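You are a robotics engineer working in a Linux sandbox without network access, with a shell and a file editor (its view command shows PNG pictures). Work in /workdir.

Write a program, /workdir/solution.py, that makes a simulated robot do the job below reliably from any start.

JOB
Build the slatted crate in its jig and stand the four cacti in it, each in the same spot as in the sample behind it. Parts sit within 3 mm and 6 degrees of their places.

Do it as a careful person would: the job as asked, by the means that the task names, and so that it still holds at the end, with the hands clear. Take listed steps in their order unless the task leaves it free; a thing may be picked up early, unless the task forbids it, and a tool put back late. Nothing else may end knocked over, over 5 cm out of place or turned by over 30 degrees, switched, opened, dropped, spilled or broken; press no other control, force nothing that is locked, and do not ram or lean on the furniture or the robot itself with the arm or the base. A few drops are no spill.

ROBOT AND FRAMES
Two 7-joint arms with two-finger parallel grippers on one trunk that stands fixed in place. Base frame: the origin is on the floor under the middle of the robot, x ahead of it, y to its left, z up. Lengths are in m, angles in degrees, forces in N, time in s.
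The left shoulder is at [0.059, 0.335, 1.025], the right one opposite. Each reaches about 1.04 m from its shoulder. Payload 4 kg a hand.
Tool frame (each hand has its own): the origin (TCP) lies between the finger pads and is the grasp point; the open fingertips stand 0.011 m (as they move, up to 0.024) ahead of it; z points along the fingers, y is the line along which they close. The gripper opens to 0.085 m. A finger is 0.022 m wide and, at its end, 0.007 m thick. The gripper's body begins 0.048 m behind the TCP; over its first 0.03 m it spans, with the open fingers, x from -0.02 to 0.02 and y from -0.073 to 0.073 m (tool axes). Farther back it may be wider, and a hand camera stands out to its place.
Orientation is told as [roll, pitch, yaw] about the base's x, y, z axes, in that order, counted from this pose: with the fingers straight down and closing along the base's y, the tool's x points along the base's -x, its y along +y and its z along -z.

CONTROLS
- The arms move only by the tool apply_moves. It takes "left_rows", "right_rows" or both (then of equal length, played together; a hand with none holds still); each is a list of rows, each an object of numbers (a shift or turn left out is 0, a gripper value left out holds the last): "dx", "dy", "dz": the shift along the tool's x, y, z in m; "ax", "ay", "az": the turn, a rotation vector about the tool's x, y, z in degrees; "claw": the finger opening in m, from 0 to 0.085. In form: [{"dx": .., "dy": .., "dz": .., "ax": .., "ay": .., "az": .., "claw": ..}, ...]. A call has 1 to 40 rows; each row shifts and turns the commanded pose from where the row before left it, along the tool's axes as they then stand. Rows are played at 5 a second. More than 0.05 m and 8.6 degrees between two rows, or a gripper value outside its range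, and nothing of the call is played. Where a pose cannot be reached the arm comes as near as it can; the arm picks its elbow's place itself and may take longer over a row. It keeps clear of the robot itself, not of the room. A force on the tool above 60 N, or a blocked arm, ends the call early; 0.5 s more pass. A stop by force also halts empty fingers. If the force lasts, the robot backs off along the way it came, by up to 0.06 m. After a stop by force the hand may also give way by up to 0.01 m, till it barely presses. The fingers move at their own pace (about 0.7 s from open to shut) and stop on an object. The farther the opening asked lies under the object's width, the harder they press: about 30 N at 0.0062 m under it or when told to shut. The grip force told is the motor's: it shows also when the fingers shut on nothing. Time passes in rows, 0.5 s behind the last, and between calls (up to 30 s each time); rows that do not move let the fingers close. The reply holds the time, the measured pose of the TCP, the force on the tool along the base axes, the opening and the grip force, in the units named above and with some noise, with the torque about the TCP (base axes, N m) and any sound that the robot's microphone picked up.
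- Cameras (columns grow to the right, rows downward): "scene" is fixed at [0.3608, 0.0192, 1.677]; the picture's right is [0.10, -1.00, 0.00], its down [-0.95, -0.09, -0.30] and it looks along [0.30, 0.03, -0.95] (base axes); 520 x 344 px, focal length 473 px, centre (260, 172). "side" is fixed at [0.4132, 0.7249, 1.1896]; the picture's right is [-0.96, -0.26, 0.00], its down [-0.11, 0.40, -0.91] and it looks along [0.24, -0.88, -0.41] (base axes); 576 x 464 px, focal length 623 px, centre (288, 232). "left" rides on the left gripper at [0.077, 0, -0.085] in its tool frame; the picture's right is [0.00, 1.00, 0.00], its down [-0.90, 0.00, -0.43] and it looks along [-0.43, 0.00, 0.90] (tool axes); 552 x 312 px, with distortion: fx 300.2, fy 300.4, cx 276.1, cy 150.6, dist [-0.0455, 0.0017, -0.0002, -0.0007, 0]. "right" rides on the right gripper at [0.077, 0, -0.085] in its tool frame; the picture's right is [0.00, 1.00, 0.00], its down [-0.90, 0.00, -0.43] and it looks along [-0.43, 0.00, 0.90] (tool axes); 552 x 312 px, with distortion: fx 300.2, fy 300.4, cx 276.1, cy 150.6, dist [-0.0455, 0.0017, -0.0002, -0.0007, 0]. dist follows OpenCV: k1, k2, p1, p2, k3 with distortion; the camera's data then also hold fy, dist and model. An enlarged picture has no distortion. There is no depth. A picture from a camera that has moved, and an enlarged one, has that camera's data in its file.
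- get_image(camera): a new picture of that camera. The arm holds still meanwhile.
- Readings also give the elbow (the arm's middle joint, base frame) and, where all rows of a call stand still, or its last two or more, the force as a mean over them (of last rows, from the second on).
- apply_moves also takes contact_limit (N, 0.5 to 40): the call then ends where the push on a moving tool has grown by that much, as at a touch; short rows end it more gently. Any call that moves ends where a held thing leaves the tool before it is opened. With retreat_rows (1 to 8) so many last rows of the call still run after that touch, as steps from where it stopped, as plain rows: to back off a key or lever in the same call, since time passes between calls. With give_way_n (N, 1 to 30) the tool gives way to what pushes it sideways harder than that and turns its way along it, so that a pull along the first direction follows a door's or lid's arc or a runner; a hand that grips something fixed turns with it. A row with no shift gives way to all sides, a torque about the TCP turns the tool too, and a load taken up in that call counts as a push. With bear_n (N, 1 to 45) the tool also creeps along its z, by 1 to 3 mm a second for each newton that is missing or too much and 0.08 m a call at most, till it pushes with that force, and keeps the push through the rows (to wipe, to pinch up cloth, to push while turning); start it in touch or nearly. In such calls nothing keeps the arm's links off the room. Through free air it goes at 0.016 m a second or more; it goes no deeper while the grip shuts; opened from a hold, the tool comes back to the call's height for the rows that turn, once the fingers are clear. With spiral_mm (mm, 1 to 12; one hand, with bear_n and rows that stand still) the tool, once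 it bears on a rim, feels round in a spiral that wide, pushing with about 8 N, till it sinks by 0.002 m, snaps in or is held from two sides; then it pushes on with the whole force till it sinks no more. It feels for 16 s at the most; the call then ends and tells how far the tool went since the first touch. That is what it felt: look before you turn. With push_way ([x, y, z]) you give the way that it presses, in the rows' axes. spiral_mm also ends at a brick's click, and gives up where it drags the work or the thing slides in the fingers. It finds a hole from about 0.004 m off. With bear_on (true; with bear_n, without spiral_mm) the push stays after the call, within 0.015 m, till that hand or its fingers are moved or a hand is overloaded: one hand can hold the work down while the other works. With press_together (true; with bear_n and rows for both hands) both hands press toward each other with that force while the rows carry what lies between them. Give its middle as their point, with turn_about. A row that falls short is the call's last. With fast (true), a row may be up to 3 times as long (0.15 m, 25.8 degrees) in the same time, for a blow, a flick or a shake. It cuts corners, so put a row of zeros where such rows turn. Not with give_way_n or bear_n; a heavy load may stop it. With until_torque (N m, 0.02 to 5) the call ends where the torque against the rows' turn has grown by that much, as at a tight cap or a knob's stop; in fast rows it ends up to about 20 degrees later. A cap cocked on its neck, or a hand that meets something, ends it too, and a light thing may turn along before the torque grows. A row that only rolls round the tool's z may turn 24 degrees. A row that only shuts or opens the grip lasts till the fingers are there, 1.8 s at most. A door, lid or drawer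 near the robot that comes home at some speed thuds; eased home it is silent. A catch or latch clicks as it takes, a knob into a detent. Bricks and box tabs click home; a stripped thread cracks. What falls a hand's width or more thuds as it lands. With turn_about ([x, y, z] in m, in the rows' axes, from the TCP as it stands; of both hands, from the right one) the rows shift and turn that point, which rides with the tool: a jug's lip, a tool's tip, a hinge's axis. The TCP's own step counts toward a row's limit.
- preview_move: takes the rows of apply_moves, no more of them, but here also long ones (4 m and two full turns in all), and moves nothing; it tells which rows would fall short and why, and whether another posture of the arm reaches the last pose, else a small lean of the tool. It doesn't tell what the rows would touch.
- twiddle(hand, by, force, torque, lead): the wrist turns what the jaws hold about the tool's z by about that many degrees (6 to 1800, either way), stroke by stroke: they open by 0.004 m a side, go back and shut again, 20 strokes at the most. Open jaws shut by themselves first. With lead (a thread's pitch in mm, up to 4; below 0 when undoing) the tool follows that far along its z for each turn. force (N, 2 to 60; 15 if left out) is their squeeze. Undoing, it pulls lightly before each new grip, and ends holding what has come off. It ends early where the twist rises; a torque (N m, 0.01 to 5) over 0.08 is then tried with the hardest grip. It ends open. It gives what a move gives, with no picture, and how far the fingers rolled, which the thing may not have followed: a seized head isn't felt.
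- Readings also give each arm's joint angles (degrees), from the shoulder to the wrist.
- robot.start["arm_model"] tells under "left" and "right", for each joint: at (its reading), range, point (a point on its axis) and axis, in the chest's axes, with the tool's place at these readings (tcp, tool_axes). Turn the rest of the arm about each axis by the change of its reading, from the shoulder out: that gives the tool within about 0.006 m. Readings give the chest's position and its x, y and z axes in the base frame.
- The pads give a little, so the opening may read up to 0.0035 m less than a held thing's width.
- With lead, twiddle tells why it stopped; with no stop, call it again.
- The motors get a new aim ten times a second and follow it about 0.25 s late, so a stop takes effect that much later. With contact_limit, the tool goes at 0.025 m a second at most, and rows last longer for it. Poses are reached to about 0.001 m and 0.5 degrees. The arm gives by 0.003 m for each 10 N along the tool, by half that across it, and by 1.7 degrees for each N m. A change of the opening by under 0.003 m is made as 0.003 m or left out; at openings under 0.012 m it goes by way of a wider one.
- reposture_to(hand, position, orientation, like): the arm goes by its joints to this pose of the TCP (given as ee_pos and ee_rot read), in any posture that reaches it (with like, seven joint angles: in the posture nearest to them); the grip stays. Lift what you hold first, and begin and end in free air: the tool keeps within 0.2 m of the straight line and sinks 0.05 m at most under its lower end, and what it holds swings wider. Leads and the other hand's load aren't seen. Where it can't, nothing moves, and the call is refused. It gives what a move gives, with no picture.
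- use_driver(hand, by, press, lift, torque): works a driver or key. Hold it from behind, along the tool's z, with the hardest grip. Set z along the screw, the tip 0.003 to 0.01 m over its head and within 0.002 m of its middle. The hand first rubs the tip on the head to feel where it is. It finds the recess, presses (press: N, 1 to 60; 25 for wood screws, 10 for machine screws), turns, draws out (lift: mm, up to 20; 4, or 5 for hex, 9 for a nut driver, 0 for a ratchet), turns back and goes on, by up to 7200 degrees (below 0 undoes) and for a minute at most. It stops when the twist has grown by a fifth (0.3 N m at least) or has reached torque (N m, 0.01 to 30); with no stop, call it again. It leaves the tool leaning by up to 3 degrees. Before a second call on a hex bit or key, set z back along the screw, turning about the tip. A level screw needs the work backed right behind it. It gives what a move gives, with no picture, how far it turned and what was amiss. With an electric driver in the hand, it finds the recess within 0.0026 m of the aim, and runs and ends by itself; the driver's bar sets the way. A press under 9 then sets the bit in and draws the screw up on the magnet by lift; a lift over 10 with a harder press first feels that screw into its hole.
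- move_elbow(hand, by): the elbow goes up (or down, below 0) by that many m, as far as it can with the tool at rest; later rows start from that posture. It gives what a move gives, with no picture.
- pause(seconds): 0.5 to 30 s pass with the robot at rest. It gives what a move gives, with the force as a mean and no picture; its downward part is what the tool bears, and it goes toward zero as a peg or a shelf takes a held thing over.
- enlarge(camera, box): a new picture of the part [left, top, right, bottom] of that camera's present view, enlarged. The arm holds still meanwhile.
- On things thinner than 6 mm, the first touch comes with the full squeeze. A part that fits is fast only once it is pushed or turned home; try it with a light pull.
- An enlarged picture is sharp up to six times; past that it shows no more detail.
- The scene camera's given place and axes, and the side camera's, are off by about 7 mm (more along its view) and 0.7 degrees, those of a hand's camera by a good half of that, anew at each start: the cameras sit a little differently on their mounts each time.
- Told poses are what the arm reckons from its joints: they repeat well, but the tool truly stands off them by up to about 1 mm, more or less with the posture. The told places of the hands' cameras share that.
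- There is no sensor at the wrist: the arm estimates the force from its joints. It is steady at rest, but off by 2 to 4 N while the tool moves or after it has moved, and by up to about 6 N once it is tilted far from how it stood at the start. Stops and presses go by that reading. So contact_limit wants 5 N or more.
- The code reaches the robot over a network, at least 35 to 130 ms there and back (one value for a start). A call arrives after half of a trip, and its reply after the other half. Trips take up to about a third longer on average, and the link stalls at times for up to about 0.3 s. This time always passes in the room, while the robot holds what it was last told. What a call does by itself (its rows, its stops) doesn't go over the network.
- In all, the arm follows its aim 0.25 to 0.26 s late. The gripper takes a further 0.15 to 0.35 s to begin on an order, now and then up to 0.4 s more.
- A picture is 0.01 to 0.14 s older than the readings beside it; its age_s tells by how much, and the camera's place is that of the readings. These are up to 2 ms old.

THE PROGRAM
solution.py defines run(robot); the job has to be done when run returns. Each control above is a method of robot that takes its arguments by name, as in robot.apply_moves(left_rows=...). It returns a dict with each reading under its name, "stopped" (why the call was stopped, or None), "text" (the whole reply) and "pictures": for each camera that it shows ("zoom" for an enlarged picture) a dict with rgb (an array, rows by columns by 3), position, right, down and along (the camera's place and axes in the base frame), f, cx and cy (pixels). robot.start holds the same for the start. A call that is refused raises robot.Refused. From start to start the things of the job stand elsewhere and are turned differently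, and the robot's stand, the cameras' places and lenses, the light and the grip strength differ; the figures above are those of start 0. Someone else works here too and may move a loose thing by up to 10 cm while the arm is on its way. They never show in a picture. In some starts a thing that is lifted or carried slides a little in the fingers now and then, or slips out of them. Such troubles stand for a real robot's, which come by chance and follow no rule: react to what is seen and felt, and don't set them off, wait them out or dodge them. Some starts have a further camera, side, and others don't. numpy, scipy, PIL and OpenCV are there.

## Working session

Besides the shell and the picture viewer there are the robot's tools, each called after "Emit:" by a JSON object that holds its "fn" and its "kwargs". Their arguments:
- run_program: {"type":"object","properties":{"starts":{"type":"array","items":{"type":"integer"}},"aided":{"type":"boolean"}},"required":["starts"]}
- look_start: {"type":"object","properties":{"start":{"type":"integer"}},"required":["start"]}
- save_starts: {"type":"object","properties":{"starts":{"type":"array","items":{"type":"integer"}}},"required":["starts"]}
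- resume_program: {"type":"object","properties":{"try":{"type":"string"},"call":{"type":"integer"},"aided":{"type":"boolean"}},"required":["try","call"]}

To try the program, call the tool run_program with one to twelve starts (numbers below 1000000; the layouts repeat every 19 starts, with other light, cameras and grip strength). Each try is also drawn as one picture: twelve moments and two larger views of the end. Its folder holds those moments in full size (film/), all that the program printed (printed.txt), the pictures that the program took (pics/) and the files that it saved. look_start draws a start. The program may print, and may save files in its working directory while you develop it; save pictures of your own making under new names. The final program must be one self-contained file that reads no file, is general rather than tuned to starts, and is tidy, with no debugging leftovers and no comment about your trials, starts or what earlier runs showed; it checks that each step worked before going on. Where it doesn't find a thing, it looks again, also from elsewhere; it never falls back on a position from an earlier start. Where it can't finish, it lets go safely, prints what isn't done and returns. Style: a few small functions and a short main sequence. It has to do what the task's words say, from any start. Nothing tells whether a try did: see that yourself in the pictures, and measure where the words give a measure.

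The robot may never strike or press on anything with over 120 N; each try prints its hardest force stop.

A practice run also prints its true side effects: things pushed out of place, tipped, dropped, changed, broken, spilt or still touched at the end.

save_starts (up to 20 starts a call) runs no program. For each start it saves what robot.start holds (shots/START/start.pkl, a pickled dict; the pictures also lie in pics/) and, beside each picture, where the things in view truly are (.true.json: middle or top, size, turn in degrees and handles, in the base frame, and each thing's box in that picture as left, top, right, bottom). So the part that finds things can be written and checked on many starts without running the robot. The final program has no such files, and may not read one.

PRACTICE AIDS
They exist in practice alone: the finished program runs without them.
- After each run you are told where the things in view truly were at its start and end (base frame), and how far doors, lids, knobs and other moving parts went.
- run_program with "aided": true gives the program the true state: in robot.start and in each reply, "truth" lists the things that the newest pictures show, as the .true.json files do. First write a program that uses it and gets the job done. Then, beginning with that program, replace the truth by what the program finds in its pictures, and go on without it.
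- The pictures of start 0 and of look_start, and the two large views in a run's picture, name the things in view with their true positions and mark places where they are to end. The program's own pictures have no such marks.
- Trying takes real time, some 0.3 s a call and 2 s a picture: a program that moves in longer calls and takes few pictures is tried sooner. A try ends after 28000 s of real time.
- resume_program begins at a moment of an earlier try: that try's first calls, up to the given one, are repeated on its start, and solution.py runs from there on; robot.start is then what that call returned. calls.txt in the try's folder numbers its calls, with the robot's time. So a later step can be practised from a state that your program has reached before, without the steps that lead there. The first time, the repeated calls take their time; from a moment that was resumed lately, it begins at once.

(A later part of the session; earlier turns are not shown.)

```bash
cd /workdir && cat src/b_vision.py src/c_parts.py
```

```text
# ---------------------------------------------------------------- fitting models to pictures
# A model is a function of a view and a pose. It gives pairs of an image and of edge pieces
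# (in the thing's own frame) at which that image falls by about 1 toward the outside.

def fall(image, pixels, gap):
    return read(image, pixels - gap) - read(image, pixels + gap)


def wooden(pieces):
    return lambda view, pose: [(view.white / 45, pieces)]


def fingertips(opening):
    """The long edges of the dark fingertips, as their own hand's camera sees them."""
    inner, outer = opening / 2 - 0.3, opening / 2 + 6.5
    lines = [(4, 16, inner), (7, 4, outer), (16, 4, -inner), (4, 7, -outer)]
    pieces = np.concatenate([moved(frame(pitch=-90), edges([(a, y), (b, y)], 11, False, 0.25)) for a, b, y in lines])
    return lambda view, pose: [(-view.shades.max(axis=2), pieces)]


def silhouette(boxes):
    """The outline of a wooden thing made of boxes, in any pose."""
    boxes = np.array(boxes, float)
    lines = [line for low, high in boxes for line in itertools.permutations(lattice(*zip(low, high)), 2)]
    pieces = np.concatenate([pieces_of(a, b, 2.5) for a, b in lines if (a != b).sum() == 1])

    def model(view, pose):
        eye = carry(inv(pose), [view.pose[:3, 3]])[0]
        outward = np.cross(pieces[:, 0] - eye, pieces[:, 1] - pieces[:, 0])
        covered = struck(boxes, eye, pieces[:, 0] + 0.3 * outward / norm(outward, axis=1, keepdims=True))
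        return [(1.3 * view.colours["pale"], pieces[~covered])]
    return model


def traced(views, model, pose):
    """The model's edges that each view can see: view, image, points, and 1 mm outward in pixels."""
    for view in views:
        for image, pieces in model(view, pose):
            pieces = pieces[view.sees(carry(pose, pieces[:, 0]))]
            if len(pieces):
                along = np.diff(view.pixels(moved(pose, pieces)), axis=1)[:, 0]
                outward = along[:, ::-1] * [-1, 1] / norm(along, axis=1, keepdims=True)
                yield view, image, pieces[:, 0], outward * view.scale(pose[:3, 3])


def agreement(traces, poses):
    """For each pose, the share of the model's edges that the pictures bear out."""
    total, count = np.zeros(len(poses)), 1
    for view, image, points, outward in traces:
        pixels = view.pixels(carry(poses, points))
        gap = outward * max(1.3, 1.3 / norm(outward[0]))
        total += np.clip(fall(image, pixels, gap), -0.3, 1).sum(axis=1)
        count += len(points)
    return total / count


def matched(traces, pose, span):
    """The steepest fall of the image within a span across each edge piece."""
    matches = []
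    for view, image, points, outward in traces:
        scale = norm(outward[0])
        offsets = np.linspace(-1, 1, 25) * max(span, 1.5 / scale)
        pixels = view.pixels(carry(pose, points))
        line = pixels[:, None] + offsets[:, None] * outward[:, None]
        falls = fall(image, line, outward[:, None] * max(0.35, 1 / scale))
        peak = falls.max(axis=1)
        crest = np.clip(falls - 0.8 * peak[:, None], 0, None) + 1e-9
        found = pixels + outward * (crest @ offsets / crest.sum(axis=1))[:, None]
        weight = ramp(peak, 0.1, 0.5) * (falls[:, [0, -1]].max(axis=1) < 0.9 * peak) * min(1.0, scale / 2)
        matches.append((view, points, found, outward * weight[:, None] / scale ** 2))
    return matches


def adjusted(matches, place, spread, start, tolerance):
    """The values, each within about its spread, for which place(values, view) fits the matches."""
    def misfit(shares):
        gaps = [((view.pixels(carry(place(shares * spread, view), points)) - found) * across).sum(axis=1)
                for view, points, found, across in matches]
        gaps = np.concatenate(gaps + [[]]) / tolerance
        return np.r_[np.sign(gaps) * np.sqrt(np.log1p(gaps ** 2)), 4 * shares]
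    return least_squares(misfit, start / spread, max_nfev=25).x * spread


def locate(views, model, guess, spread, pivot=None):
    """The pose near the guess that fits best, and its agreement.

    The spread bounds the shifts and turns, which are taken in the pivot's frame."""
    pivot = guess if pivot is None else pivot
    spread, local = np.maximum(spread, 0.01), inv(pivot) @ guess

    def place(values, view=None):
        return pivot @ frames(values) @ local

    traces = list(traced(views, model, guess))
    if not traces:
        return guess, 0.0
    points = carry(local, np.concatenate([trace[2] for trace in traces]))
    levers = [norm(np.delete(points, axis, axis=1), axis=1).mean() for axis in range(3)]
    grain = max(1.0, 1.2 / max(norm(trace[3][0]) for trace in traces))
    steps = grain * np.r_[1, 1, 1, np.degrees(1 / np.array(levers))]
    grid = lattice(*[step * np.arange(-count, count + 1) for step, count in zip(steps, spread // steps)])
    grid = grid[np.argsort(norm(grid / spread, axis=1) * np.random.default_rng(0).random(len(grid)))[:25000]]
    few = [(view, image, points[::len(points) // 90 + 1], outward[::len(points) // 90 + 1])
           for view, image, points, outward in traces]
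    scores = np.concatenate([agreement(few, place(some)) for some in np.array_split(grid, len(grid) // 500 + 1)])
    values = grid[np.argmax(scores - 0.02 * norm(grid / spread, axis=1))]
    for span in (1.6, 1.0, 0.7):
        traces = list(traced(views, model, place(values)))
        values = adjusted(matched(traces, place(values), span), place, spread, values, 0.3 * span * grain)
    return place(values), agreement(traces, place(values[None]))[0]


# ---------------------------------------------------------------- the cacti

def beads(*lines):
    """Spheres (x, y, z, radius) strung along lines whose corners are given the same way."""
    return np.concatenate([np.linspace(a, b, int(norm(np.subtract(a, b)) / 2) + 2)[:-1]
                           for line in lines for a, b in zip(line, line[1:])] + [[line[-1] for line in lines]])


def stem(x, y, top, radius):
    return [(x, y, 28, radius), (x, y, top - radius, radius)]


def branch(x, fork, top):
    return [(x / 2, 0, fork, 3.4), (x, 0, fork, 3.4), (x, 0, top - 3.4, 3.4)]


# A cactus's frame lies under the middle of its pot. Each kind has its green stems, its flower, the
# colours of pot and flower, and the width, heights and directions at which the plant can be held.
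Kind = namedtuple("Kind", "stems flower pot bloom width heights turns")
ALL_ROUND = range(0, 360, 15)
KINDS = {
    "barrel": Kind(beads([(0, 0, 33, 12), (0, 0, 40.5, 13.2), (0, 0, 45.5, 12.8)]), [(0, 0, 58, 4)],
                   "red", "pink", 25, (41, 46), ALL_ROUND),
    "cluster": Kind(beads(stem(1.1, 5.2, 78, 4.9), stem(-4, -2.5, 68.5, 5.4), stem(5.8, -2.8, 54, 4.4)),
                    [(-4, -2.5, 70, 3.4)], "grey", "white", 19, (50, 55), range(-3, 357, 60)),
    "column": Kind(beads(stem(0, 0, 80, 7.5)), [(0, 0, 82, 3.8)], "yellow", "yellow", 14.5, (58, 65), ALL_ROUND),
    "saguaro": Kind(beads(stem(0, 0, 92.3, 6.2), branch(12, 55, 81), branch(-12, 64.5, 84)), [],
                    "blue", None, 12.5, (66, 74), (-9, 0, 9, 171, 180, 189)),
}
POT = np.concatenate([np.c_[circle(0, 0, radius), [z] * 20] for radius, z in ((9.4, 0), (13.5, 17), (13.5, 25.5))])
SOIL_EDGES = edges(circle(0, 0, 11.6, 30)[::-1], 25.5, step=1.2)


def hidden(points, eye, spheres):
    """Which points have a sphere on their line of sight, in front of them or behind."""
    sight = (points - eye) / norm(points - eye, axis=1, keepdims=True)
    centres = spheres[:, :3] - eye
    return ((centres ** 2).sum(axis=1) - (sight @ centres.T) ** 2 < (spheres[:, 3] - 0.03) ** 2).any(axis=1)


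def crown(kind):
    """The pattern of a cactus's top."""
    x, y, z, radius = kind.stems[kind.stems[:, 2].argmax()]
    pattern = [("green", 1, (x, y, z + radius) - axis(10, 16, 22))]
    if kind.flower:
        return pattern + [(kind.bloom, 1, kind.flower[0][:3] + 1.5 * lattice([-1, 1], [-1, 1], [0]))]
    return pattern + [("green", 0.5, axis(z, z + 3))]


def cactus_model(kind, close=False):
    """The outlines of the green stems and of the pot; for a close fit, also the soil's edge and a grey pot's sheen."""
    stems, plant = kind.stems, np.array([*kind.stems, *kind.flower])

    def model(view, pose):
        eye = carry(inv(pose), [view.pose[:3, 3]])[0]
        distance = norm(stems[:, :3] - eye, axis=1, keepdims=True)
        sight, sine = (stems[:, :3] - eye) / distance, stems[:, 3:] / distance
        across = np.cross(sight, (0, 0, 1))
        across /= norm(across, axis=1, keepdims=True)
        normals = np.array([c * across + s * np.cross(sight, across) for c, s in circle(0, 0, 1, 40)])
        points = (stems[:, :3] + stems[:, 3:] * (normals * np.sqrt(1 - sine ** 2) - sight * sine)).reshape(-1, 3)
        green = np.stack([points, points + 0.1 * np.cross(normals, sight).reshape(-1, 3)], axis=1)
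        pot = view.pixels(carry(pose, POT)).astype(np.float32)
        hull = POT[cv2.convexHull(pot, clockwise=True, returnPoints=False)[:, 0]]
        sides = zip(hull, np.roll(hull, -1, axis=0))
        near = SOIL_EDGES[close & (SOIL_EDGES[:, 0, :2] @ eye[:2] > 0)]
        rim = np.concatenate([pieces_of(a, b, 2.0) for a, b in sides] + [near])
        glaze = 1.3 * view.colours[kind.pot] + (view.white / 30 if close and kind.pot == "grey" else 0)
        return [(1.3 * view.colours["green"], green[~hidden(points, eye, plant) & (points[:, 2] > 27)]),
                (glaze, rim[~hidden(rim[:, 0], eye, plant)])]
    return model


# ---------------------------------------------------------------- the parts

def slat_outline(view, pose):
    """A slat before any background: its top if seen edge-on, else the rim of what looks like its face."""
    eye = carry(inv(pose), [view.pose[:3, 3]])[0]
    if abs(eye[1]) < 20:
        return wooden(SLAT_EDGES)(view, pose)
    face, halves = int(np.sign(eye[1])), []
    rim = SLAT_RIM[:, ::-face] + [0, 1.4 * face, 0]
    for half in (-1, 1):
        probes = view.pixels(carry(pose, lattice(half * np.arange(16, 34, 2), [1.5 * face], np.arange(-7, 3))))
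        shade = [np.median(read(view.shades[..., channel], probes)) for channel in range(3)]
        halves.append((-1.5 * ramp(norm(view.shades - shade, axis=2), 0.08, 0.45), rim[half * rim[:, 0, 0] > 0]))
    return halves


# A grip is the hand's pose in the part's frame, the openings to hold, take and let go, a cost,
# and whether it is one for a fallen part, where the fingertips may land on what the part lies on.
Grip = namedtuple("Grip", "pose width wide loose cost fallen", defaults=[False])


def grip_at(height, depth, yaw, pitch, width, cost=0.0):
    """A grip on the part's z axis at that height, with the fingertips so deep beyond it."""
    pose = frame(z=height, yaw=yaw, pitch=pitch) @ frame(z=-depth)
    return Grip(pose, width, width + 11, max(width + 6, 13), cost + abs(pitch - 6) / 15)


class Part:
    """A thing to be moved, with its pose as last seen and its seat in the crate's frame.

    slack, wobble and settle bound how far it may be off on the table, in the hand and (about its foot) in
    its seat. rise is the lift that frees it. Over its seat, entry is the height at which it is lined up,
    clear the one from which it is tried, pokes times between two looks, and leeway the one to let go at.
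    Once fallen, it is known by its look and shape, and can be taken by its spans: each a point, the axis
    that is to run between the fingers, and a width."""
    turns, foot, middle, pokes, leeway, tolerance, flat = (0,), frame(), frame(), 1, 3, (3, 3, 3), True

    def __init__(self, name, pose, seat):
        self.name, self.pose, self.seat, self.done = name, pose, seat, False
        self.grip = self.held = None
        self.slot = pose

    def spheres(self):
        return shifted(self.pose, self.bulk)

    @property
    def tilt(self):
        return np.degrees(np.arccos(np.clip(self.pose[2, 2], -1, 1)))

    @property
    def clear(self):
        return self.entry

    def lowest(self, pose):
        return (shifted(pose, self.bulk) @ [0, 0, 1, -1]).min()

    def resting(self, pose):
        """The pose, lifted as far as it reaches into the table."""
        return raised(pose, max(TABLE - self.lowest(pose), 0))

    def fallen_grips(self):
        """Grips from above by which it can be picked up as it lies, and then handed over."""
        for point, along, width in self.spans:
            sag = self.flat * width / 2 * abs(self.pose[2, 2 - along])
            heading = np.degrees(np.arctan2(self.pose[1, along], self.pose[0, along]))
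            for yaw, roll, pitch in lattice([heading, heading + 180], [0, -9, 9, -18, 18], [0, -12, 12, -24, 24]):
                pose = frame(*carry(self.pose, [point])[0] - (0, 0, sag), roll, pitch, yaw) @ frame(z=-6 - tuck(width))
                wide = min(width + 11, 85)
                yield Grip(inv(self.pose) @ pose, width, wide, wide, abs(roll) / 4 + abs(pitch) / 8, True)

    def squared(self, held):
        """Its pose in the hand as the jaws leave it: free only to slide and turn in the plane between them."""
        return frames(values_of(held @ self.grip.pose) * [1, 0, 1, 0, 1, 0]) @ inv(self.grip.pose)

    def apart(self, pose, other):
        """The farthest that any point of the part goes from one pose to the other."""
        return norm(carry(pose, self.bulk[:, :3]) - carry(other, self.bulk[:, :3]), axis=1).max()


class Side(Part):
    model = outline = staticmethod(wooden(SIDE_EDGES))
    shape = staticmethod(silhouette(SIDE_BOXES))
    look = [("pale", 1, lattice([-62, -30, 0, 30, 62], [0], [-52, -31, -8])),
            ("pale", 1, lattice([-58, 58], [-12], [-3, -30, -56])),
            ("pale", -2, np.r_[lattice([-74, 74], [-6], [-5, -30, -60]), lattice([-36, 0, 36], [0], [1, -73])])]
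    spans = [((x, 0, -36), 0, 64) for x in (-34, 34)] + [((x, -8, -36), 2, 12) for x in (-58, 58)]
    bulk = np.concatenate([block((-64, 0, -66), (64, 0, -6), 12, 2)]
                          + [block((x, -8, -60), (x, -8, -6), 9, 6.5) for x in (-58, 58)])
    grips = [grip_at(-12, 10, yaw, pitch, 3) for yaw in (0, 180) for pitch in range(-30, 31, 5)]
    slack, wobble, settle = (10, 12, 0.9, 0.5, 0.5, 4), (6, 0.4, 9, 0, 6, 0), (1.5, 0.8, 6, 7, 4, 0.8)
    rise, entry, clear, pokes, foot, middle = 40, 28, 13, 6, frame(0, -9, -59), frame(z=-31)


class Slat(Part):
    model, outline = staticmethod(wooden(SLAT_EDGES)), staticmethod(slat_outline)
    shape = staticmethod(silhouette(SLAT_BOXES))
    look = [("pale", 1, lattice([-36, -18, 0, 18, 36], [0], [-6, 0, 6])),
            ("pale", -1, np.r_[lattice([-45, 45], [0], [-5, 0, 5]), lattice([-26, -9, 9, 26], [0], [-12, 12])])]
    spans = [((-31, 0, 0), 0, 19), ((31, 0, 0), 0, 19), ((0, 0, 0), 2, 80)]
    bulk = block((-38, 0, -7.5), (38, 0, 6.5), 10, 1.5)
    grips = [grip_at(25, 26 / np.cos(np.radians(pitch)) - 11 * abs(np.tan(np.radians(pitch))), yaw, pitch, 3)
             for yaw in (0, 180) for pitch in range(-18, 19, 3)]
    slack, wobble, settle = (30, 12, 0.9, 0.5, 0.5, 4), (6, 0.4, 8, 0, 6, 0), (2, 3, 10, 0.5, 16, 6)
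    turns, rise, leeway = (0, 180), 30, 6

    @property
    def entry(self):
        return 75 - self.seat[2, 3]


class Cactus(Part):
    slack, wobble, settle = (10, 10, 0.9, 0.5, 0.5, 25), (5, 2.5, 9, 1.5, 6, 20), (4, 4, 7, 10, 10, 20)
    turns, entry, leeway = range(0, 360, 30), 76, 4.5
    middle, tolerance, flat = frame(z=42), (3.5, 3.5, 5), False

    def __init__(self, name, seat):
        super().__init__(name + " cactus", None, seat)
        self.kind = kind = KINDS[name]
        self.model = self.outline = cactus_model(kind, close=True)
        self.shape, self.spans = cactus_model(kind), [((0, 0, 17), 2, 27), ((0, 0, 38), 2, kind.width)]
        self.bulk = np.array([*kind.stems[::2], *kind.flower, (0, 0, 10, 10.5), (0, 0, 20, 14)])
        top = (self.bulk[:, 2] + self.bulk[:, 3]).max()
        self.rise = top - kind.heights[0] + 24
        self.look = [("green", 2, kind.stems[kind.stems[:, 2] > 32][::2, :3]),
                     ("green", -1, axis(6, 14, top + 6)), (kind.pot, 1, np.r_[axis(4, 12), ring(6, 6, 18)[::2]]),
                     *crown(kind)]
        self.grips = [grip_at(height, 12, yaw, pitch, kind.width, 0.5 * shallow) for yaw in kind.turns
                      for shallow, height in enumerate(kind.heights) for pitch in range(-40, 41, 8)]
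        self.grips += [grip_at(22, 8, yaw, pitch, 27, 2) for yaw in ALL_ROUND for pitch in (-48, 48)]
```

```bash
cd /workdir && cat src/d_survey.py; sed -n 1,270p src/e_job.py
```

```text
# ---------------------------------------------------------------- surveying the table

# A pattern lists a colour, its weight, and the points over a thing's foot that show it.
JIG_LOOK = [("board", 1, ring(61, 78, 6)), ("white", 1, ring(42, 56, 16)), ("table", 0.5, ring(76, 96, 0))]
SLAT_RACK_LOOK = [("board", 1, ring(105, 52, 5)), ("table", 1, ring(118, 65, 0)),
                  ("board", 0.5, lattice([-80, -40, 0, 40, 80], [-18, 18], [5]))]
SIDE_RACK_LOOK = [("board", 1, ring(46, 73, 5)[:15]), ("table", 1, ring(58, 86, 0)[:15]),
                  ("table", -1, ring(25, 60, 60)), ("board", -1, ring(20, 50, 55)), ("green", -1, ring(25, 60, 65)),
                  ("white", 0.5, lattice([-25, 23], [-58, 58], [73]))]
SAMPLE_LOOK = [("green", 1, lattice([-17.5, 17.5], [-23, 23], [46, 54, 62])), ("green", -1, ring(50, 58, 50)),
               ("table", -1, ring(50, 58, 50)), ("white", 0.5, lattice([-42, 42], [-58, 58], [59]))]
PLANT_LOOK = [("green", 1, axis(36, 43, 50)), ("green", -1, ring(24, 24, 40))]
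BARE_LOOK = [("table", 1, np.r_[ring(26, 26, 0), ring(12, 12, 0)])]


def evidence(views, pattern, places):
    """How well the views show a pattern at each of some places, which are spots or poses."""
    total = 0
    for colour, weight, points in pattern:
        shown, seen = 0, 0.2
        for view in views:
            pixels = view.pixels(places[:, None] + points if places.ndim == 2 else carry(places, points))
            free = read(view.free, pixels, order=0)
            shown, seen = shown + free * read(view.colours[colour], pixels), seen + free
        total = total + weight * (shown / seen).mean(axis=1)
    return total / sum(max(weight, 0) for _, weight, _ in pattern)


def table_spots(step):
    return lattice(np.arange(480, 980, step), np.arange(-480, 420, step), [TABLE])


def find_fixture(views, pattern, taken):
    """Where a jig or rack stands on the table, away from the poses taken, and how clear that is."""
    spots = table_spots(8)
    for pose in taken:
        spots = spots[norm(spots - pose[:3, 3], axis=1) > 120]
    spots = spots[evidence(views, pattern, spots).argmax()] + lattice(*[np.arange(-8, 9, 2)] * 2, [0])
    scores = evidence(views, pattern, spots)
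    return frame(*spots[scores.argmax()]), scores.max()


def find_sample(views, crate):
    """Roughly where the sample stands behind the jig."""
    spots = crate[:3, 3] + lattice(np.arange(100, 320, 3), np.arange(-200, 200, 3), [22])
    best = (-np.inf, None)
    for yaw in range(-42, 43, 6):
        pattern = [(colour, weight, carry(frame(yaw=yaw), points)) for colour, weight, points in SAMPLE_LOOK]
        scores = evidence(views, pattern, spots)
        if scores.max() > best[0]:
            best = (scores.max(), frame(*spots[scores.argmax()], yaw=yaw))
    return best[1]


def best_order(scores):
    """The kinds, hole by hole, that suit a table of scores best, and their lead over the next best order."""
    totals = {order: sum(row[kind] for row, kind in zip(scores, order)) for order in itertools.permutations(KINDS)}
    first, second = sorted(totals, key=totals.get, reverse=True)[:2]
    return first, totals[first] - totals[second]


def likely_spots(views, spots, count):
    """The spots at which something slim and green stands, the clearest first."""
    scores, found = evidence(views, PLANT_LOOK, spots), []
    while len(found) < count and scores.max() > 0.3:
        found.append(spots[scores.argmax()])
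        scores[norm(spots - found[-1], axis=1) < 25] = 0
    return found


def fit_cactus(views, kind, spot, within):
    """The best pose of this kind of cactus standing near a spot, and its agreement."""
    yaws, model = [0] if kind.turns is ALL_ROUND else range(0, 360, 45), cactus_model(kind)
    fits = [locate(views, model, frame(*spot, yaw=yaw), [within, within, 0, 0, 0, 24]) for yaw in yaws]
    pose, score = max(fits, key=lambda fit: fit[1])
    colours = [(colour, weight, carry(pose, points) - pose[:3, 3]) for colour, weight, points in crown(kind)]
    colours.append((kind.pot, 1, lattice([-11], [-5, 0, 5], [10, 19])))
    return pose, (score + evidence(views, colours, pose[None, :3, 3])[0]) / 2


def likely_poses(views, part, spots, count, earlier=()):
    """The poses, lying or leaning near the spots, that look most like a part and did not in some earlier views."""
    def likeness(middles):
        poses = middles.reshape(-1, 4, 4) @ inv(part.middle)
        before = evidence(earlier, part.look, poses).clip(0) if earlier else 0
        return (evidence(views, part.look, poses) - 0.8 * before).reshape(middles.shape[:-2])

    chance = np.random.default_rng(0)
    spots = spots[evidence(views, [(part.look[0][0], 1, axis(0))], spots) > 0.75]
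    if not len(spots):
        return []
    rolls = chance.choice([-90, 90, 90, -90, -65, 65, -35, 35] if part.flat else [75, 90], 30000)
    poses = frames(np.c_[chance.choice(spots, len(rolls)), rolls, 0 * rolls, chance.uniform(0, 360, len(rolls))])
    poses = poses @ frames(lattice(*[[0]] * 5, chance.choice(part.turns, len(rolls))))
    poses = poses[np.argsort(-likeness(poses))[:count]]
    for size in np.geomspace(5, 0.8, 16):
        tried = poses[:, None] @ frames(np.r_[[[0] * 6], chance.normal(0, size, (59, 6))] * [1, 1, 1, 2, 2, 2])
        scores = likeness(tried)
        poses = tried[np.arange(len(poses)), scores.argmax(axis=1)]
    scores = scores.max(axis=1)
    return poses[np.argsort(-scores)[:(scores > 0.3).sum()]] @ inv(part.middle)


def fit_fallen(views, part, spot):
    """The best pose of a part that lies or leans near a spot, and its agreement with each view by itself."""
    best, tried = (None, 0.0), []
    for pose in likely_poses(views, part, spot + lattice(*[np.arange(-24, 25, 3)] * 2, np.arange(-9, 10, 3)), 40):
        if len(tried) < 8 and all(part.apart(pose, other) > 8 for other in tried):
            tried.append(pose)
            pose, _ = locate(views, part.shape, pose, (3, 3, 3, 7, 4, 4 if part.flat else 25), pose @ part.middle)
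            fits = [locate([view], part.shape, pose, (5, 5, 0, 0, 0, 2), frame(*spot)) for view in views]
            best = max(best, (pose, np.mean([score for _, score in fits])), key=lambda fit: fit[1])
    return best


def fit_held(views, part, expected, pivot):
    """The best pose of a part that may have slid or turned between the fingertips (the pivot), and its agreement."""
    fits, wide = [], lattice([0, -11, 11, -22, 22] if part.flat else [0], [0, -11, 11, -22, 22, -33, 33])
    for changes in (wide[:3], wide[3:]):
        guesses = [pivot @ frame(x, pitch=turn) @ inv(pivot) @ expected for x, turn in changes]
        fits += [locate(views, part.outline, guess, part.wobble, pivot) for guess in guesses]
        pose, score = max(fits, key=lambda fit: fit[1] - 0.005 * sum(mismatch(fit[0], expected)))
        if score > 0.52:
            break
    return pose, score


def calibrate(hand, crate):
    """Learn how the hand's camera sits on its mount, from the crate's floor and the fingers; gives the floor's pose."""
    floor, matches, tips = wooden(FLOOR_EDGES), [], {}
    hand.other.rest()
    for yaw, pitch, distance in ((0, -12, 290), (90, 10, 260), (270, 0, 270), (180, 25, 250)):
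        hand.move(hand.aiming(crate[:3, 3], distance, yaw * hand.side, pitch), opening=AJAR)
        view = hand.look(carry(crate, FLOOR_EDGES[:, 0]), 20)
        tips[view.with_fingers()] = hand.pose
        pose, _ = locate([view], floor, crate, [22, 22, 0, 0, 0, 6])
        pose, score = locate([view], floor, pose, [4, 4, 14, 1, 1, 1])
        if score > 0.5:
            matches += matched(traced([view], floor, pose), pose, 0.7)
    if len(matches) < 3:
        raise Stuck("the crate's floor cannot be made out")

    def place(values, view):
        return view.pose @ inv(view.told @ frames(values[:6])) @ tips.get(view, crate @ frames(values[6:]))

    values, spread = np.zeros(12), np.array([12, 12, 25, 2, 2, 2, 30, 30, 0.3, 0.1, 0.1, 10])
    for tolerance in (10, 2):
        values = adjusted(matches, place, spread, values, tolerance)
    for view in tips:
        pose, _ = locate([view], fingertips(hand.opening), place(values, view), [0, 3, 0, 0, 0, 0])
        matches += matched(traced([view], fingertips(hand.opening), pose), pose, 0.7)
    for tolerance in (2, 0.4):
        values = adjusted(matches, place, spread, values, tolerance)
    hand.mount = frames(values[:6])
    return crate @ frames(values[6:])


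# ---------------------------------------------------------------- planning

SILL = block((SILL_EDGE, -500, 900), (SILL_EDGE + 30, 500, 920), 20, 5)
SAMPLE_BULK = np.r_[block((-48, -62, -29), (48, 62, 53), 14, 5), block((-20, -30, 66), (20, 30, 79), 14, 6)]
ASIDES = [frame(yaw=137.5 * n) @ frame(0.42 * n ** 0.5) @ frame(yaw=-137.5 * n) for n in range(36)]
LANDING = 9
Plan = namedtuple("Plan", "cost hand grip goal")


def clearance(poses, opening, spheres):
    """The least gap between a hand in these poses and the spheres."""
    boxes = hand_boxes(opening)
    middles, halves, least = boxes.mean(axis=1), (boxes[:, 1] - boxes[:, 0]) / 2, 80.0
    for pose in poses:
        local = shifted(inv(pose), spheres)
        local = local[norm(local[:, :2], axis=1) < 180]
        gaps = norm(np.maximum(np.abs(local[:, None, :3] - middles) - halves, 0), axis=2) - local[:, 3:]
        over_table = (carry(pose, middles)[:, 2] - halves @ np.abs(pose[2, :3])).min() - TABLE
        least = min(gaps.min(initial=least), over_table)
    return least


def way(hand, pose, rise):
    """Poses along a hand's way up from a pose: first straight up, then to the travelling height."""
    low = hand.over(pose, rise)
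    high = hand.aloft(low, OVER_ALL + 50)
    return [pose, hand.over(pose, rise / 2), low, frame(*(high - low)[:3, 3] / 2) @ low, high]


def effort(hand, pose, upright, rise, opening, spheres):
    """A cost for coming down to a pose, the last of the way without leaning; infinite if there is no room."""
    cost = max(hand.strain(pose), hand.strain(raised(pose, upright)))
    gap = clearance(way(hand, pose, rise), opening, spheres) if cost < np.inf else 0
    return cost + max(10 - gap, 0) / 2 if gap > 2.5 else np.inf


def best_plan(hands, part, grips, goals, spheres, handed=False):
    """The easiest way to take a part and bring it to one of the goals (pairs of pose and cost), if any."""
    best, starts = Plan(np.inf, None, None, None), []
    for hand, grip in itertools.product(hands, grips):
        taking = 0 if handed else effort(hand, part.pose @ grip.pose, 10, part.rise, grip.wide, spheres)
        starts.append((taking + grip.cost, hand, grip))
    for start, hand, grip in sorted(starts, key=lambda entry: entry[0]):
        for goal, cost in goals:
            swing = abs(hand.turn_of(goal @ grip.pose)[2] - hand.turn_of(part.pose @ grip.pose)[2])
            cost += start + swing / 180 * (0.5 + abs(angles(grip.pose)[1]) / 15)
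            if cost < best.cost:
                cost += effort(hand, goal @ grip.pose, part.entry, part.entry, grip.loose, spheres)
                best = Plan(cost, hand, grip, goal) if cost < best.cost else best
    return best if best.hand else None


def meeting(giver, hold, grip, place):
    """The easiest pose for a part to pass from a hold of one hand to a grip of the other, and its cost."""
    a, b = hold.pose[:3, 2], grip.pose[:3, 2]
    y, z = giver.side * (a - b) / norm(a - b), (a + b) / norm(a + b)
    fork = frame(*grip.pose[:3, 3])
    fork[:3, :3] = np.column_stack([np.cross(y, z), y, z])
    poses = [frame(*place, 0, pitch, yaw) @ inv(fork) for pitch in (-10, -25) for yaw in (0, -25, 25)]
    costs = [giver.strain(pose @ hold.pose) + giver.other.strain(pose @ grip.pose) for pose in poses]
    return poses[np.argmin(costs)], min(costs) + abs(a @ b) * 3


def passing_grips(giver, part, hold, place):
    """The grips by which the other hand can take a part out of a hold."""
    body = shifted(raised(hold.pose, 2 * TABLE), hand_bulk(hold.wide, 7))
    for grip in part.grips:
        grip = grip._replace(wide=grip.width + 22)
        if -0.3 < hold.pose[:3, 2] @ grip.pose[:3, 2] < 0.35:
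            gap = clearance([raised(grip.pose, 2 * TABLE + by) for by in (0, 25, 60)], grip.wide, body)
            if gap > 5:
                yield grip._replace(cost=grip.cost + max(15 - gap, 0) + meeting(giver, hold, grip, place)[1])


def best_rescue(hands, part, goals, spheres, fixtures, place):
    """The easiest hand and hold to pick up a fallen part, with a plan for the other hand to go on; or None."""
    starts = []
    for hand, hold in itertools.product(hands, part.fallen_grips()):
        pose = raised(part.pose @ hold.pose, LANDING)
        if clearance([pose], hold.wide, part.spheres()) > 0.5:
            starts.append((hold.cost + effort(hand, pose, 10, 30, hold.wide, np.r_[spheres, fixtures]), hand, hold))
    for cost, hand, hold in sorted(starts, key=lambda entry: entry[0])[:12]:
        if cost < np.inf:
            plan = best_plan([hand.other], part, passing_grips(hand, part, hold, place), goals, spheres, handed=True)
            if plan:
                return hand, hold, plan
    return None


# ---------------------------------------------------------------- the work

class Job:
    """What is known of the table, and the steps that the hands take on it."""

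    def __init__(self, robot):
        self.hands = left, right = Hand(robot, "left"), Hand(robot, "right")
        left.other, right.other = right, left
        self.crate, self.sample = frame(), None
        self.parts, self.fixtures, self.views, self.first_views = [], [], [], []

    @property
    def sides(self):
        return self.parts[:2]

    def overlook(self, x, y, points=None):
        """Pictures from both hands, held high on either side of a place on the table."""
        share, y = np.clip((x - 640) / 220, -0.7, 1.2), np.clip(y, -260, 260)
        leftward = y + 160 > self.hands[0].pose[1, 3]
        for hand in self.hands[::1 if leftward else -1]:
            target = (640 + 220 * share, y + 160 * hand.side, 750)
            hand.travel(hand.aiming(target, 470 + 50 * share, 0, 4 - 18 * share), opening=AJAR)
        return [hand.look(points) for hand in self.hands]

    def find_crate(self):
        """Find the jig, and set the cameras right by the floor that lies in it."""
        for x, y in ((660, -50), (760, 50), (560, 0)):
            jig, score = find_fixture(self.overlook(x, y), JIG_LOOK, [])
            if score > 0.5:
                floors = [calibrate(hand, raised(jig, 18)) for hand in self.hands]
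                self.hands[1].rest()
                return frames(np.mean([values_of(floor) for floor in floors], axis=0))
        raise Stuck("the jig was not found")

    def find_rack(self, name, pattern, pieces, slots, bulk):
        """The poses of the parts that stand in a rack."""
        pieces = np.concatenate([moved(slot, pieces) for slot in slots])
        for x, y in ((660, -50), (760, -150), (760, 100), (560, 0)):
            rack, likeness = find_fixture(self.overlook(x, self.crate[1, 3] + y), pattern, [self.crate])
            views = self.overlook(*rack[:2, 3], carry(rack, pieces[:, 0]))
            rack, score = locate(views, wooden(pieces), rack, (14, 14, 0, 0, 0, 8))
            if likeness + score > 0.85:
                self.fixtures.append(shifted(rack, bulk))
                return [rack @ slot for slot in slots]
        raise Stuck(f"the {name} were not found")

    def read_sample(self):
        """Find the sample; gives a cactus for each hole, to be stood and turned as there."""
        scores = [dict.fromkeys(KINDS, 0.0) for _ in HOLES]
        for aside in (0, -70, 70, -130):
            rough = find_sample(self.overlook(880, self.crate[1, 3] + aside), self.crate)
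            views = self.overlook(rough[0, 3], rough[1, 3] + aside, carry(rough, TOP_EDGES[:, 0]))
            self.sample, score = locate(views, wooden(TOP_EDGES), rough, (14, 14, 3, 0, 0, 8))
            if score < 0.35:
                continue
            fits = [{name: fit_cactus(views, kind, (self.sample @ hole)[:3, 3], 3) for name, kind in KINDS.items()}
                    for hole in HOLES]
            for row, fit in zip(scores, fits):
                row.update({name: row[name] + fit[name][1] for name in KINDS})
            order, lead = best_order(scores)
            if lead > 0.25:
                turns = [angles(inv(self.sample) @ fit[name][0])[2] for name, fit in zip(order, fits)]
                return [Cactus(name, hole @ frame(yaw=turn)) for name, hole, turn in zip(order, HOLES, turns)]
        raise Stuck("the sample cannot be read")

    def survey(self):
        """Find the crate's floor, read the sample and find every part."""
        for hand in self.hands:
            hand.rest()
        self.crate = self.find_crate()
        self.fixtures = [shifted(self.crate, JIG_BULK)]
        slats = self.find_rack("end slats", SLAT_RACK_LOOK, SLAT_EDGES, SLAT_SLOTS, SLAT_RACK_BULK)
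        sides = self.find_rack("sides", SIDE_RACK_LOOK, SIDE_EDGES, SIDE_SLOTS, SIDE_RACK_BULK)
        self.parts = [Side("side", *poses) for poses in zip(sides, SIDE_SEATS)]
        self.parts += [Slat("end slat", *poses) for poses in zip(slats, SLAT_SEATS)]
        self.parts += sorted(self.read_sample(), key=lambda cactus: cactus.kind.stems[:, 2].max())
        self.find_cacti()
        self.first_views = self.views

    def loose_cacti(self):
        return [part for part in self.parts if isinstance(part, Cactus) and not part.done]

    def scan(self):
        """Take pictures of the whole table; gives spots all over it, but for the crate and the sample."""
        self.views = self.overlook(860, self.crate[1, 3] - 50) + self.overlook(640, self.crate[1, 3] - 50)
        spots = table_spots(3)
        for box in (self.sample, self.crate):
            spots = spots[(np.abs(carry(inv(box), spots)[:, :2]) > [58, 72]).any(axis=1)]
        return spots

    def find_cacti(self):
        """Look over the whole table for the cacti that are not yet in the crate, standing or fallen."""
        spots, missing = self.scan(), self.loose_cacti()
        for spot in likely_spots(self.views, spots, len(missing) + 4):
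            if missing:
                views = self.overlook(*spot[:2], spot + lattice([-8, 8], [-8, 8], [0, 95]))
                fits = [(*fit_cactus(views, cactus.kind, spot, 10), cactus) for cactus in missing]
                pose, score, cactus = max(fits, key=lambda fit: fit[1])
                if score > 0.47:
                    cactus.pose = pose
                    missing.remove(cactus)
        for cactus in missing:
            self.find_fallen(cactus, spots)

    def find_fallen(self, part, spots):
        """Look for a part that lies or leans at one of the spots; True if it is found."""
        spots = (spots[spots[:, 0] < 930][::2, None] + axis(*range(2, 45, 6))).reshape(-1, 3)
        known = [other for other in self.parts if other is not part and other.pose is not None]
        tried = [(other.pose @ other.middle)[:3, 3] for other in known if other.tilt > 20 and other.name == part.name]
        reach, best = norm(shifted(inv(part.middle), part.bulk)[:, :3], axis=1).max() + 10, (None, 0.45)
        for pose in likely_poses(self.views, part, spots, 80, self.first_views):
            spot = (pose @ part.middle)[:3, 3]
            if len(tried) < 5 and best[1] < 0.58 and all(norm(spot - other) > 25 for other in tried):
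                tried.append(spot)
                views = self.overlook(*spot[:2], spot + ring(reach, reach, 0))
                best = max(best, fit_fallen(views, part, spot), key=lambda fit: fit[1])
        if best[0] is not None:
            part.pose = part.resting(best[0])
        return best[0] is not None

    def search(self, part):
        """Look for a lost part; a wooden one that has not fallen anywhere is next looked for in its rack."""
        if isinstance(part, Cactus):
            self.find_cacti()
        elif not self.find_fallen(part, self.scan()):
            part.pose = part.slot

    def obstacles(self, without):
        others = [part.spheres() for part in self.parts if part.pose is not None and part not in without]
        return np.concatenate([SILL, shifted(self.sample, SAMPLE_BULK)] + others)

    def seats(self, part):
        return [(self.crate @ part.seat @ frame(yaw=turn), 0.5 * (turn != 0)) for turn in part.turns]

    def parking(self, part):
        """Goals where a part can stand aside: across the battens, in its rack, or on bare table before the jig."""
        if isinstance(part, Side):
            return [(self.crate @ frame(z=68, yaw=angles(part.seat)[2]), 0.0)]
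        if isinstance(part, Slat):
            return [(part.slot @ frame(yaw=turn), 0.0) for turn in part.turns]
        spots = carry(self.crate, lattice(np.arange(-165, -104, 15), np.arange(-280, 61, 10), [-18]))
        gaps = norm(spots[:, None, :2] - self.obstacles([])[:, :2], axis=2).min(axis=1)
        bare = evidence(self.views, BARE_LOOK, spots) > 0.6
        scores = np.minimum(gaps, 90) * bare - 0.02 * norm(spots - self.crate[:3, 3], axis=1)
        return [(frame(*spots[scores.argmax()], yaw=turn), 0.0) for turn in part.turns if scores.max() > 30]

    def clear_the_way(self, part):
        """Stand aside the cactus that is in the way, or else the part itself, to take it differently."""
        cacti = [cactus for cactus in self.loose_cacti() if cactus.pose is not None]
        plans = (best_plan(self.hands, part, part.grips, goals, self.obstacles([part] + cacti))
                 for goals in (self.seats(part), self.parking(part)))
        for wish in filter(None, plans):
            poses = way(wish.hand, part.pose @ wish.grip.pose, part.rise) + [wish.goal @ wish.grip.pose]
            gaps = {cactus: clearance(poses, wish.grip.wide, cactus.spheres()) for cactus in cacti} | {part: 3}
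            for cactus in sorted(cacti, key=gaps.get):
                plan = self.fetch(cactus, self.parking(cactus)) if gaps[cactus] <= 3 else None
                if plan:
                    return self.stand(plan.hand, cactus, plan.goal)
        raise Stuck("there is no room to take it")

    def fetch(self, part, goals):
        """Take a part in a way that suits one of the goals; gives the plan, or None if there is no such way."""
        for _ in range(6):
            plan = best_plan(self.hands, part, part.grips, goals, self.obstacles([part]))
            if plan is None:
                return None
            self.hover(plan.hand, part, plan.grip, part.rise)
            if self.look_over(plan.hand, part) < 8:
                self.pinch(plan.hand, part, plan.grip, part.rise)
                self.lift(plan.hand, part, plan.grip, part.rise)
                return plan
        raise Lost(part, "it cannot be made out clearly")

    def rescue(self, part):
        """Pick up a fallen part and pass it to the other hand; gives that hand's plan, or None if there is none."""
        place, fixtures = carry(self.crate, [(-60, -130, 180)])[0], np.concatenate(self.fixtures)
        for _ in range(4):
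            rescue = best_rescue(self.hands, part, self.seats(part), self.obstacles([part]), fixtures, place)
            if rescue is None:
```

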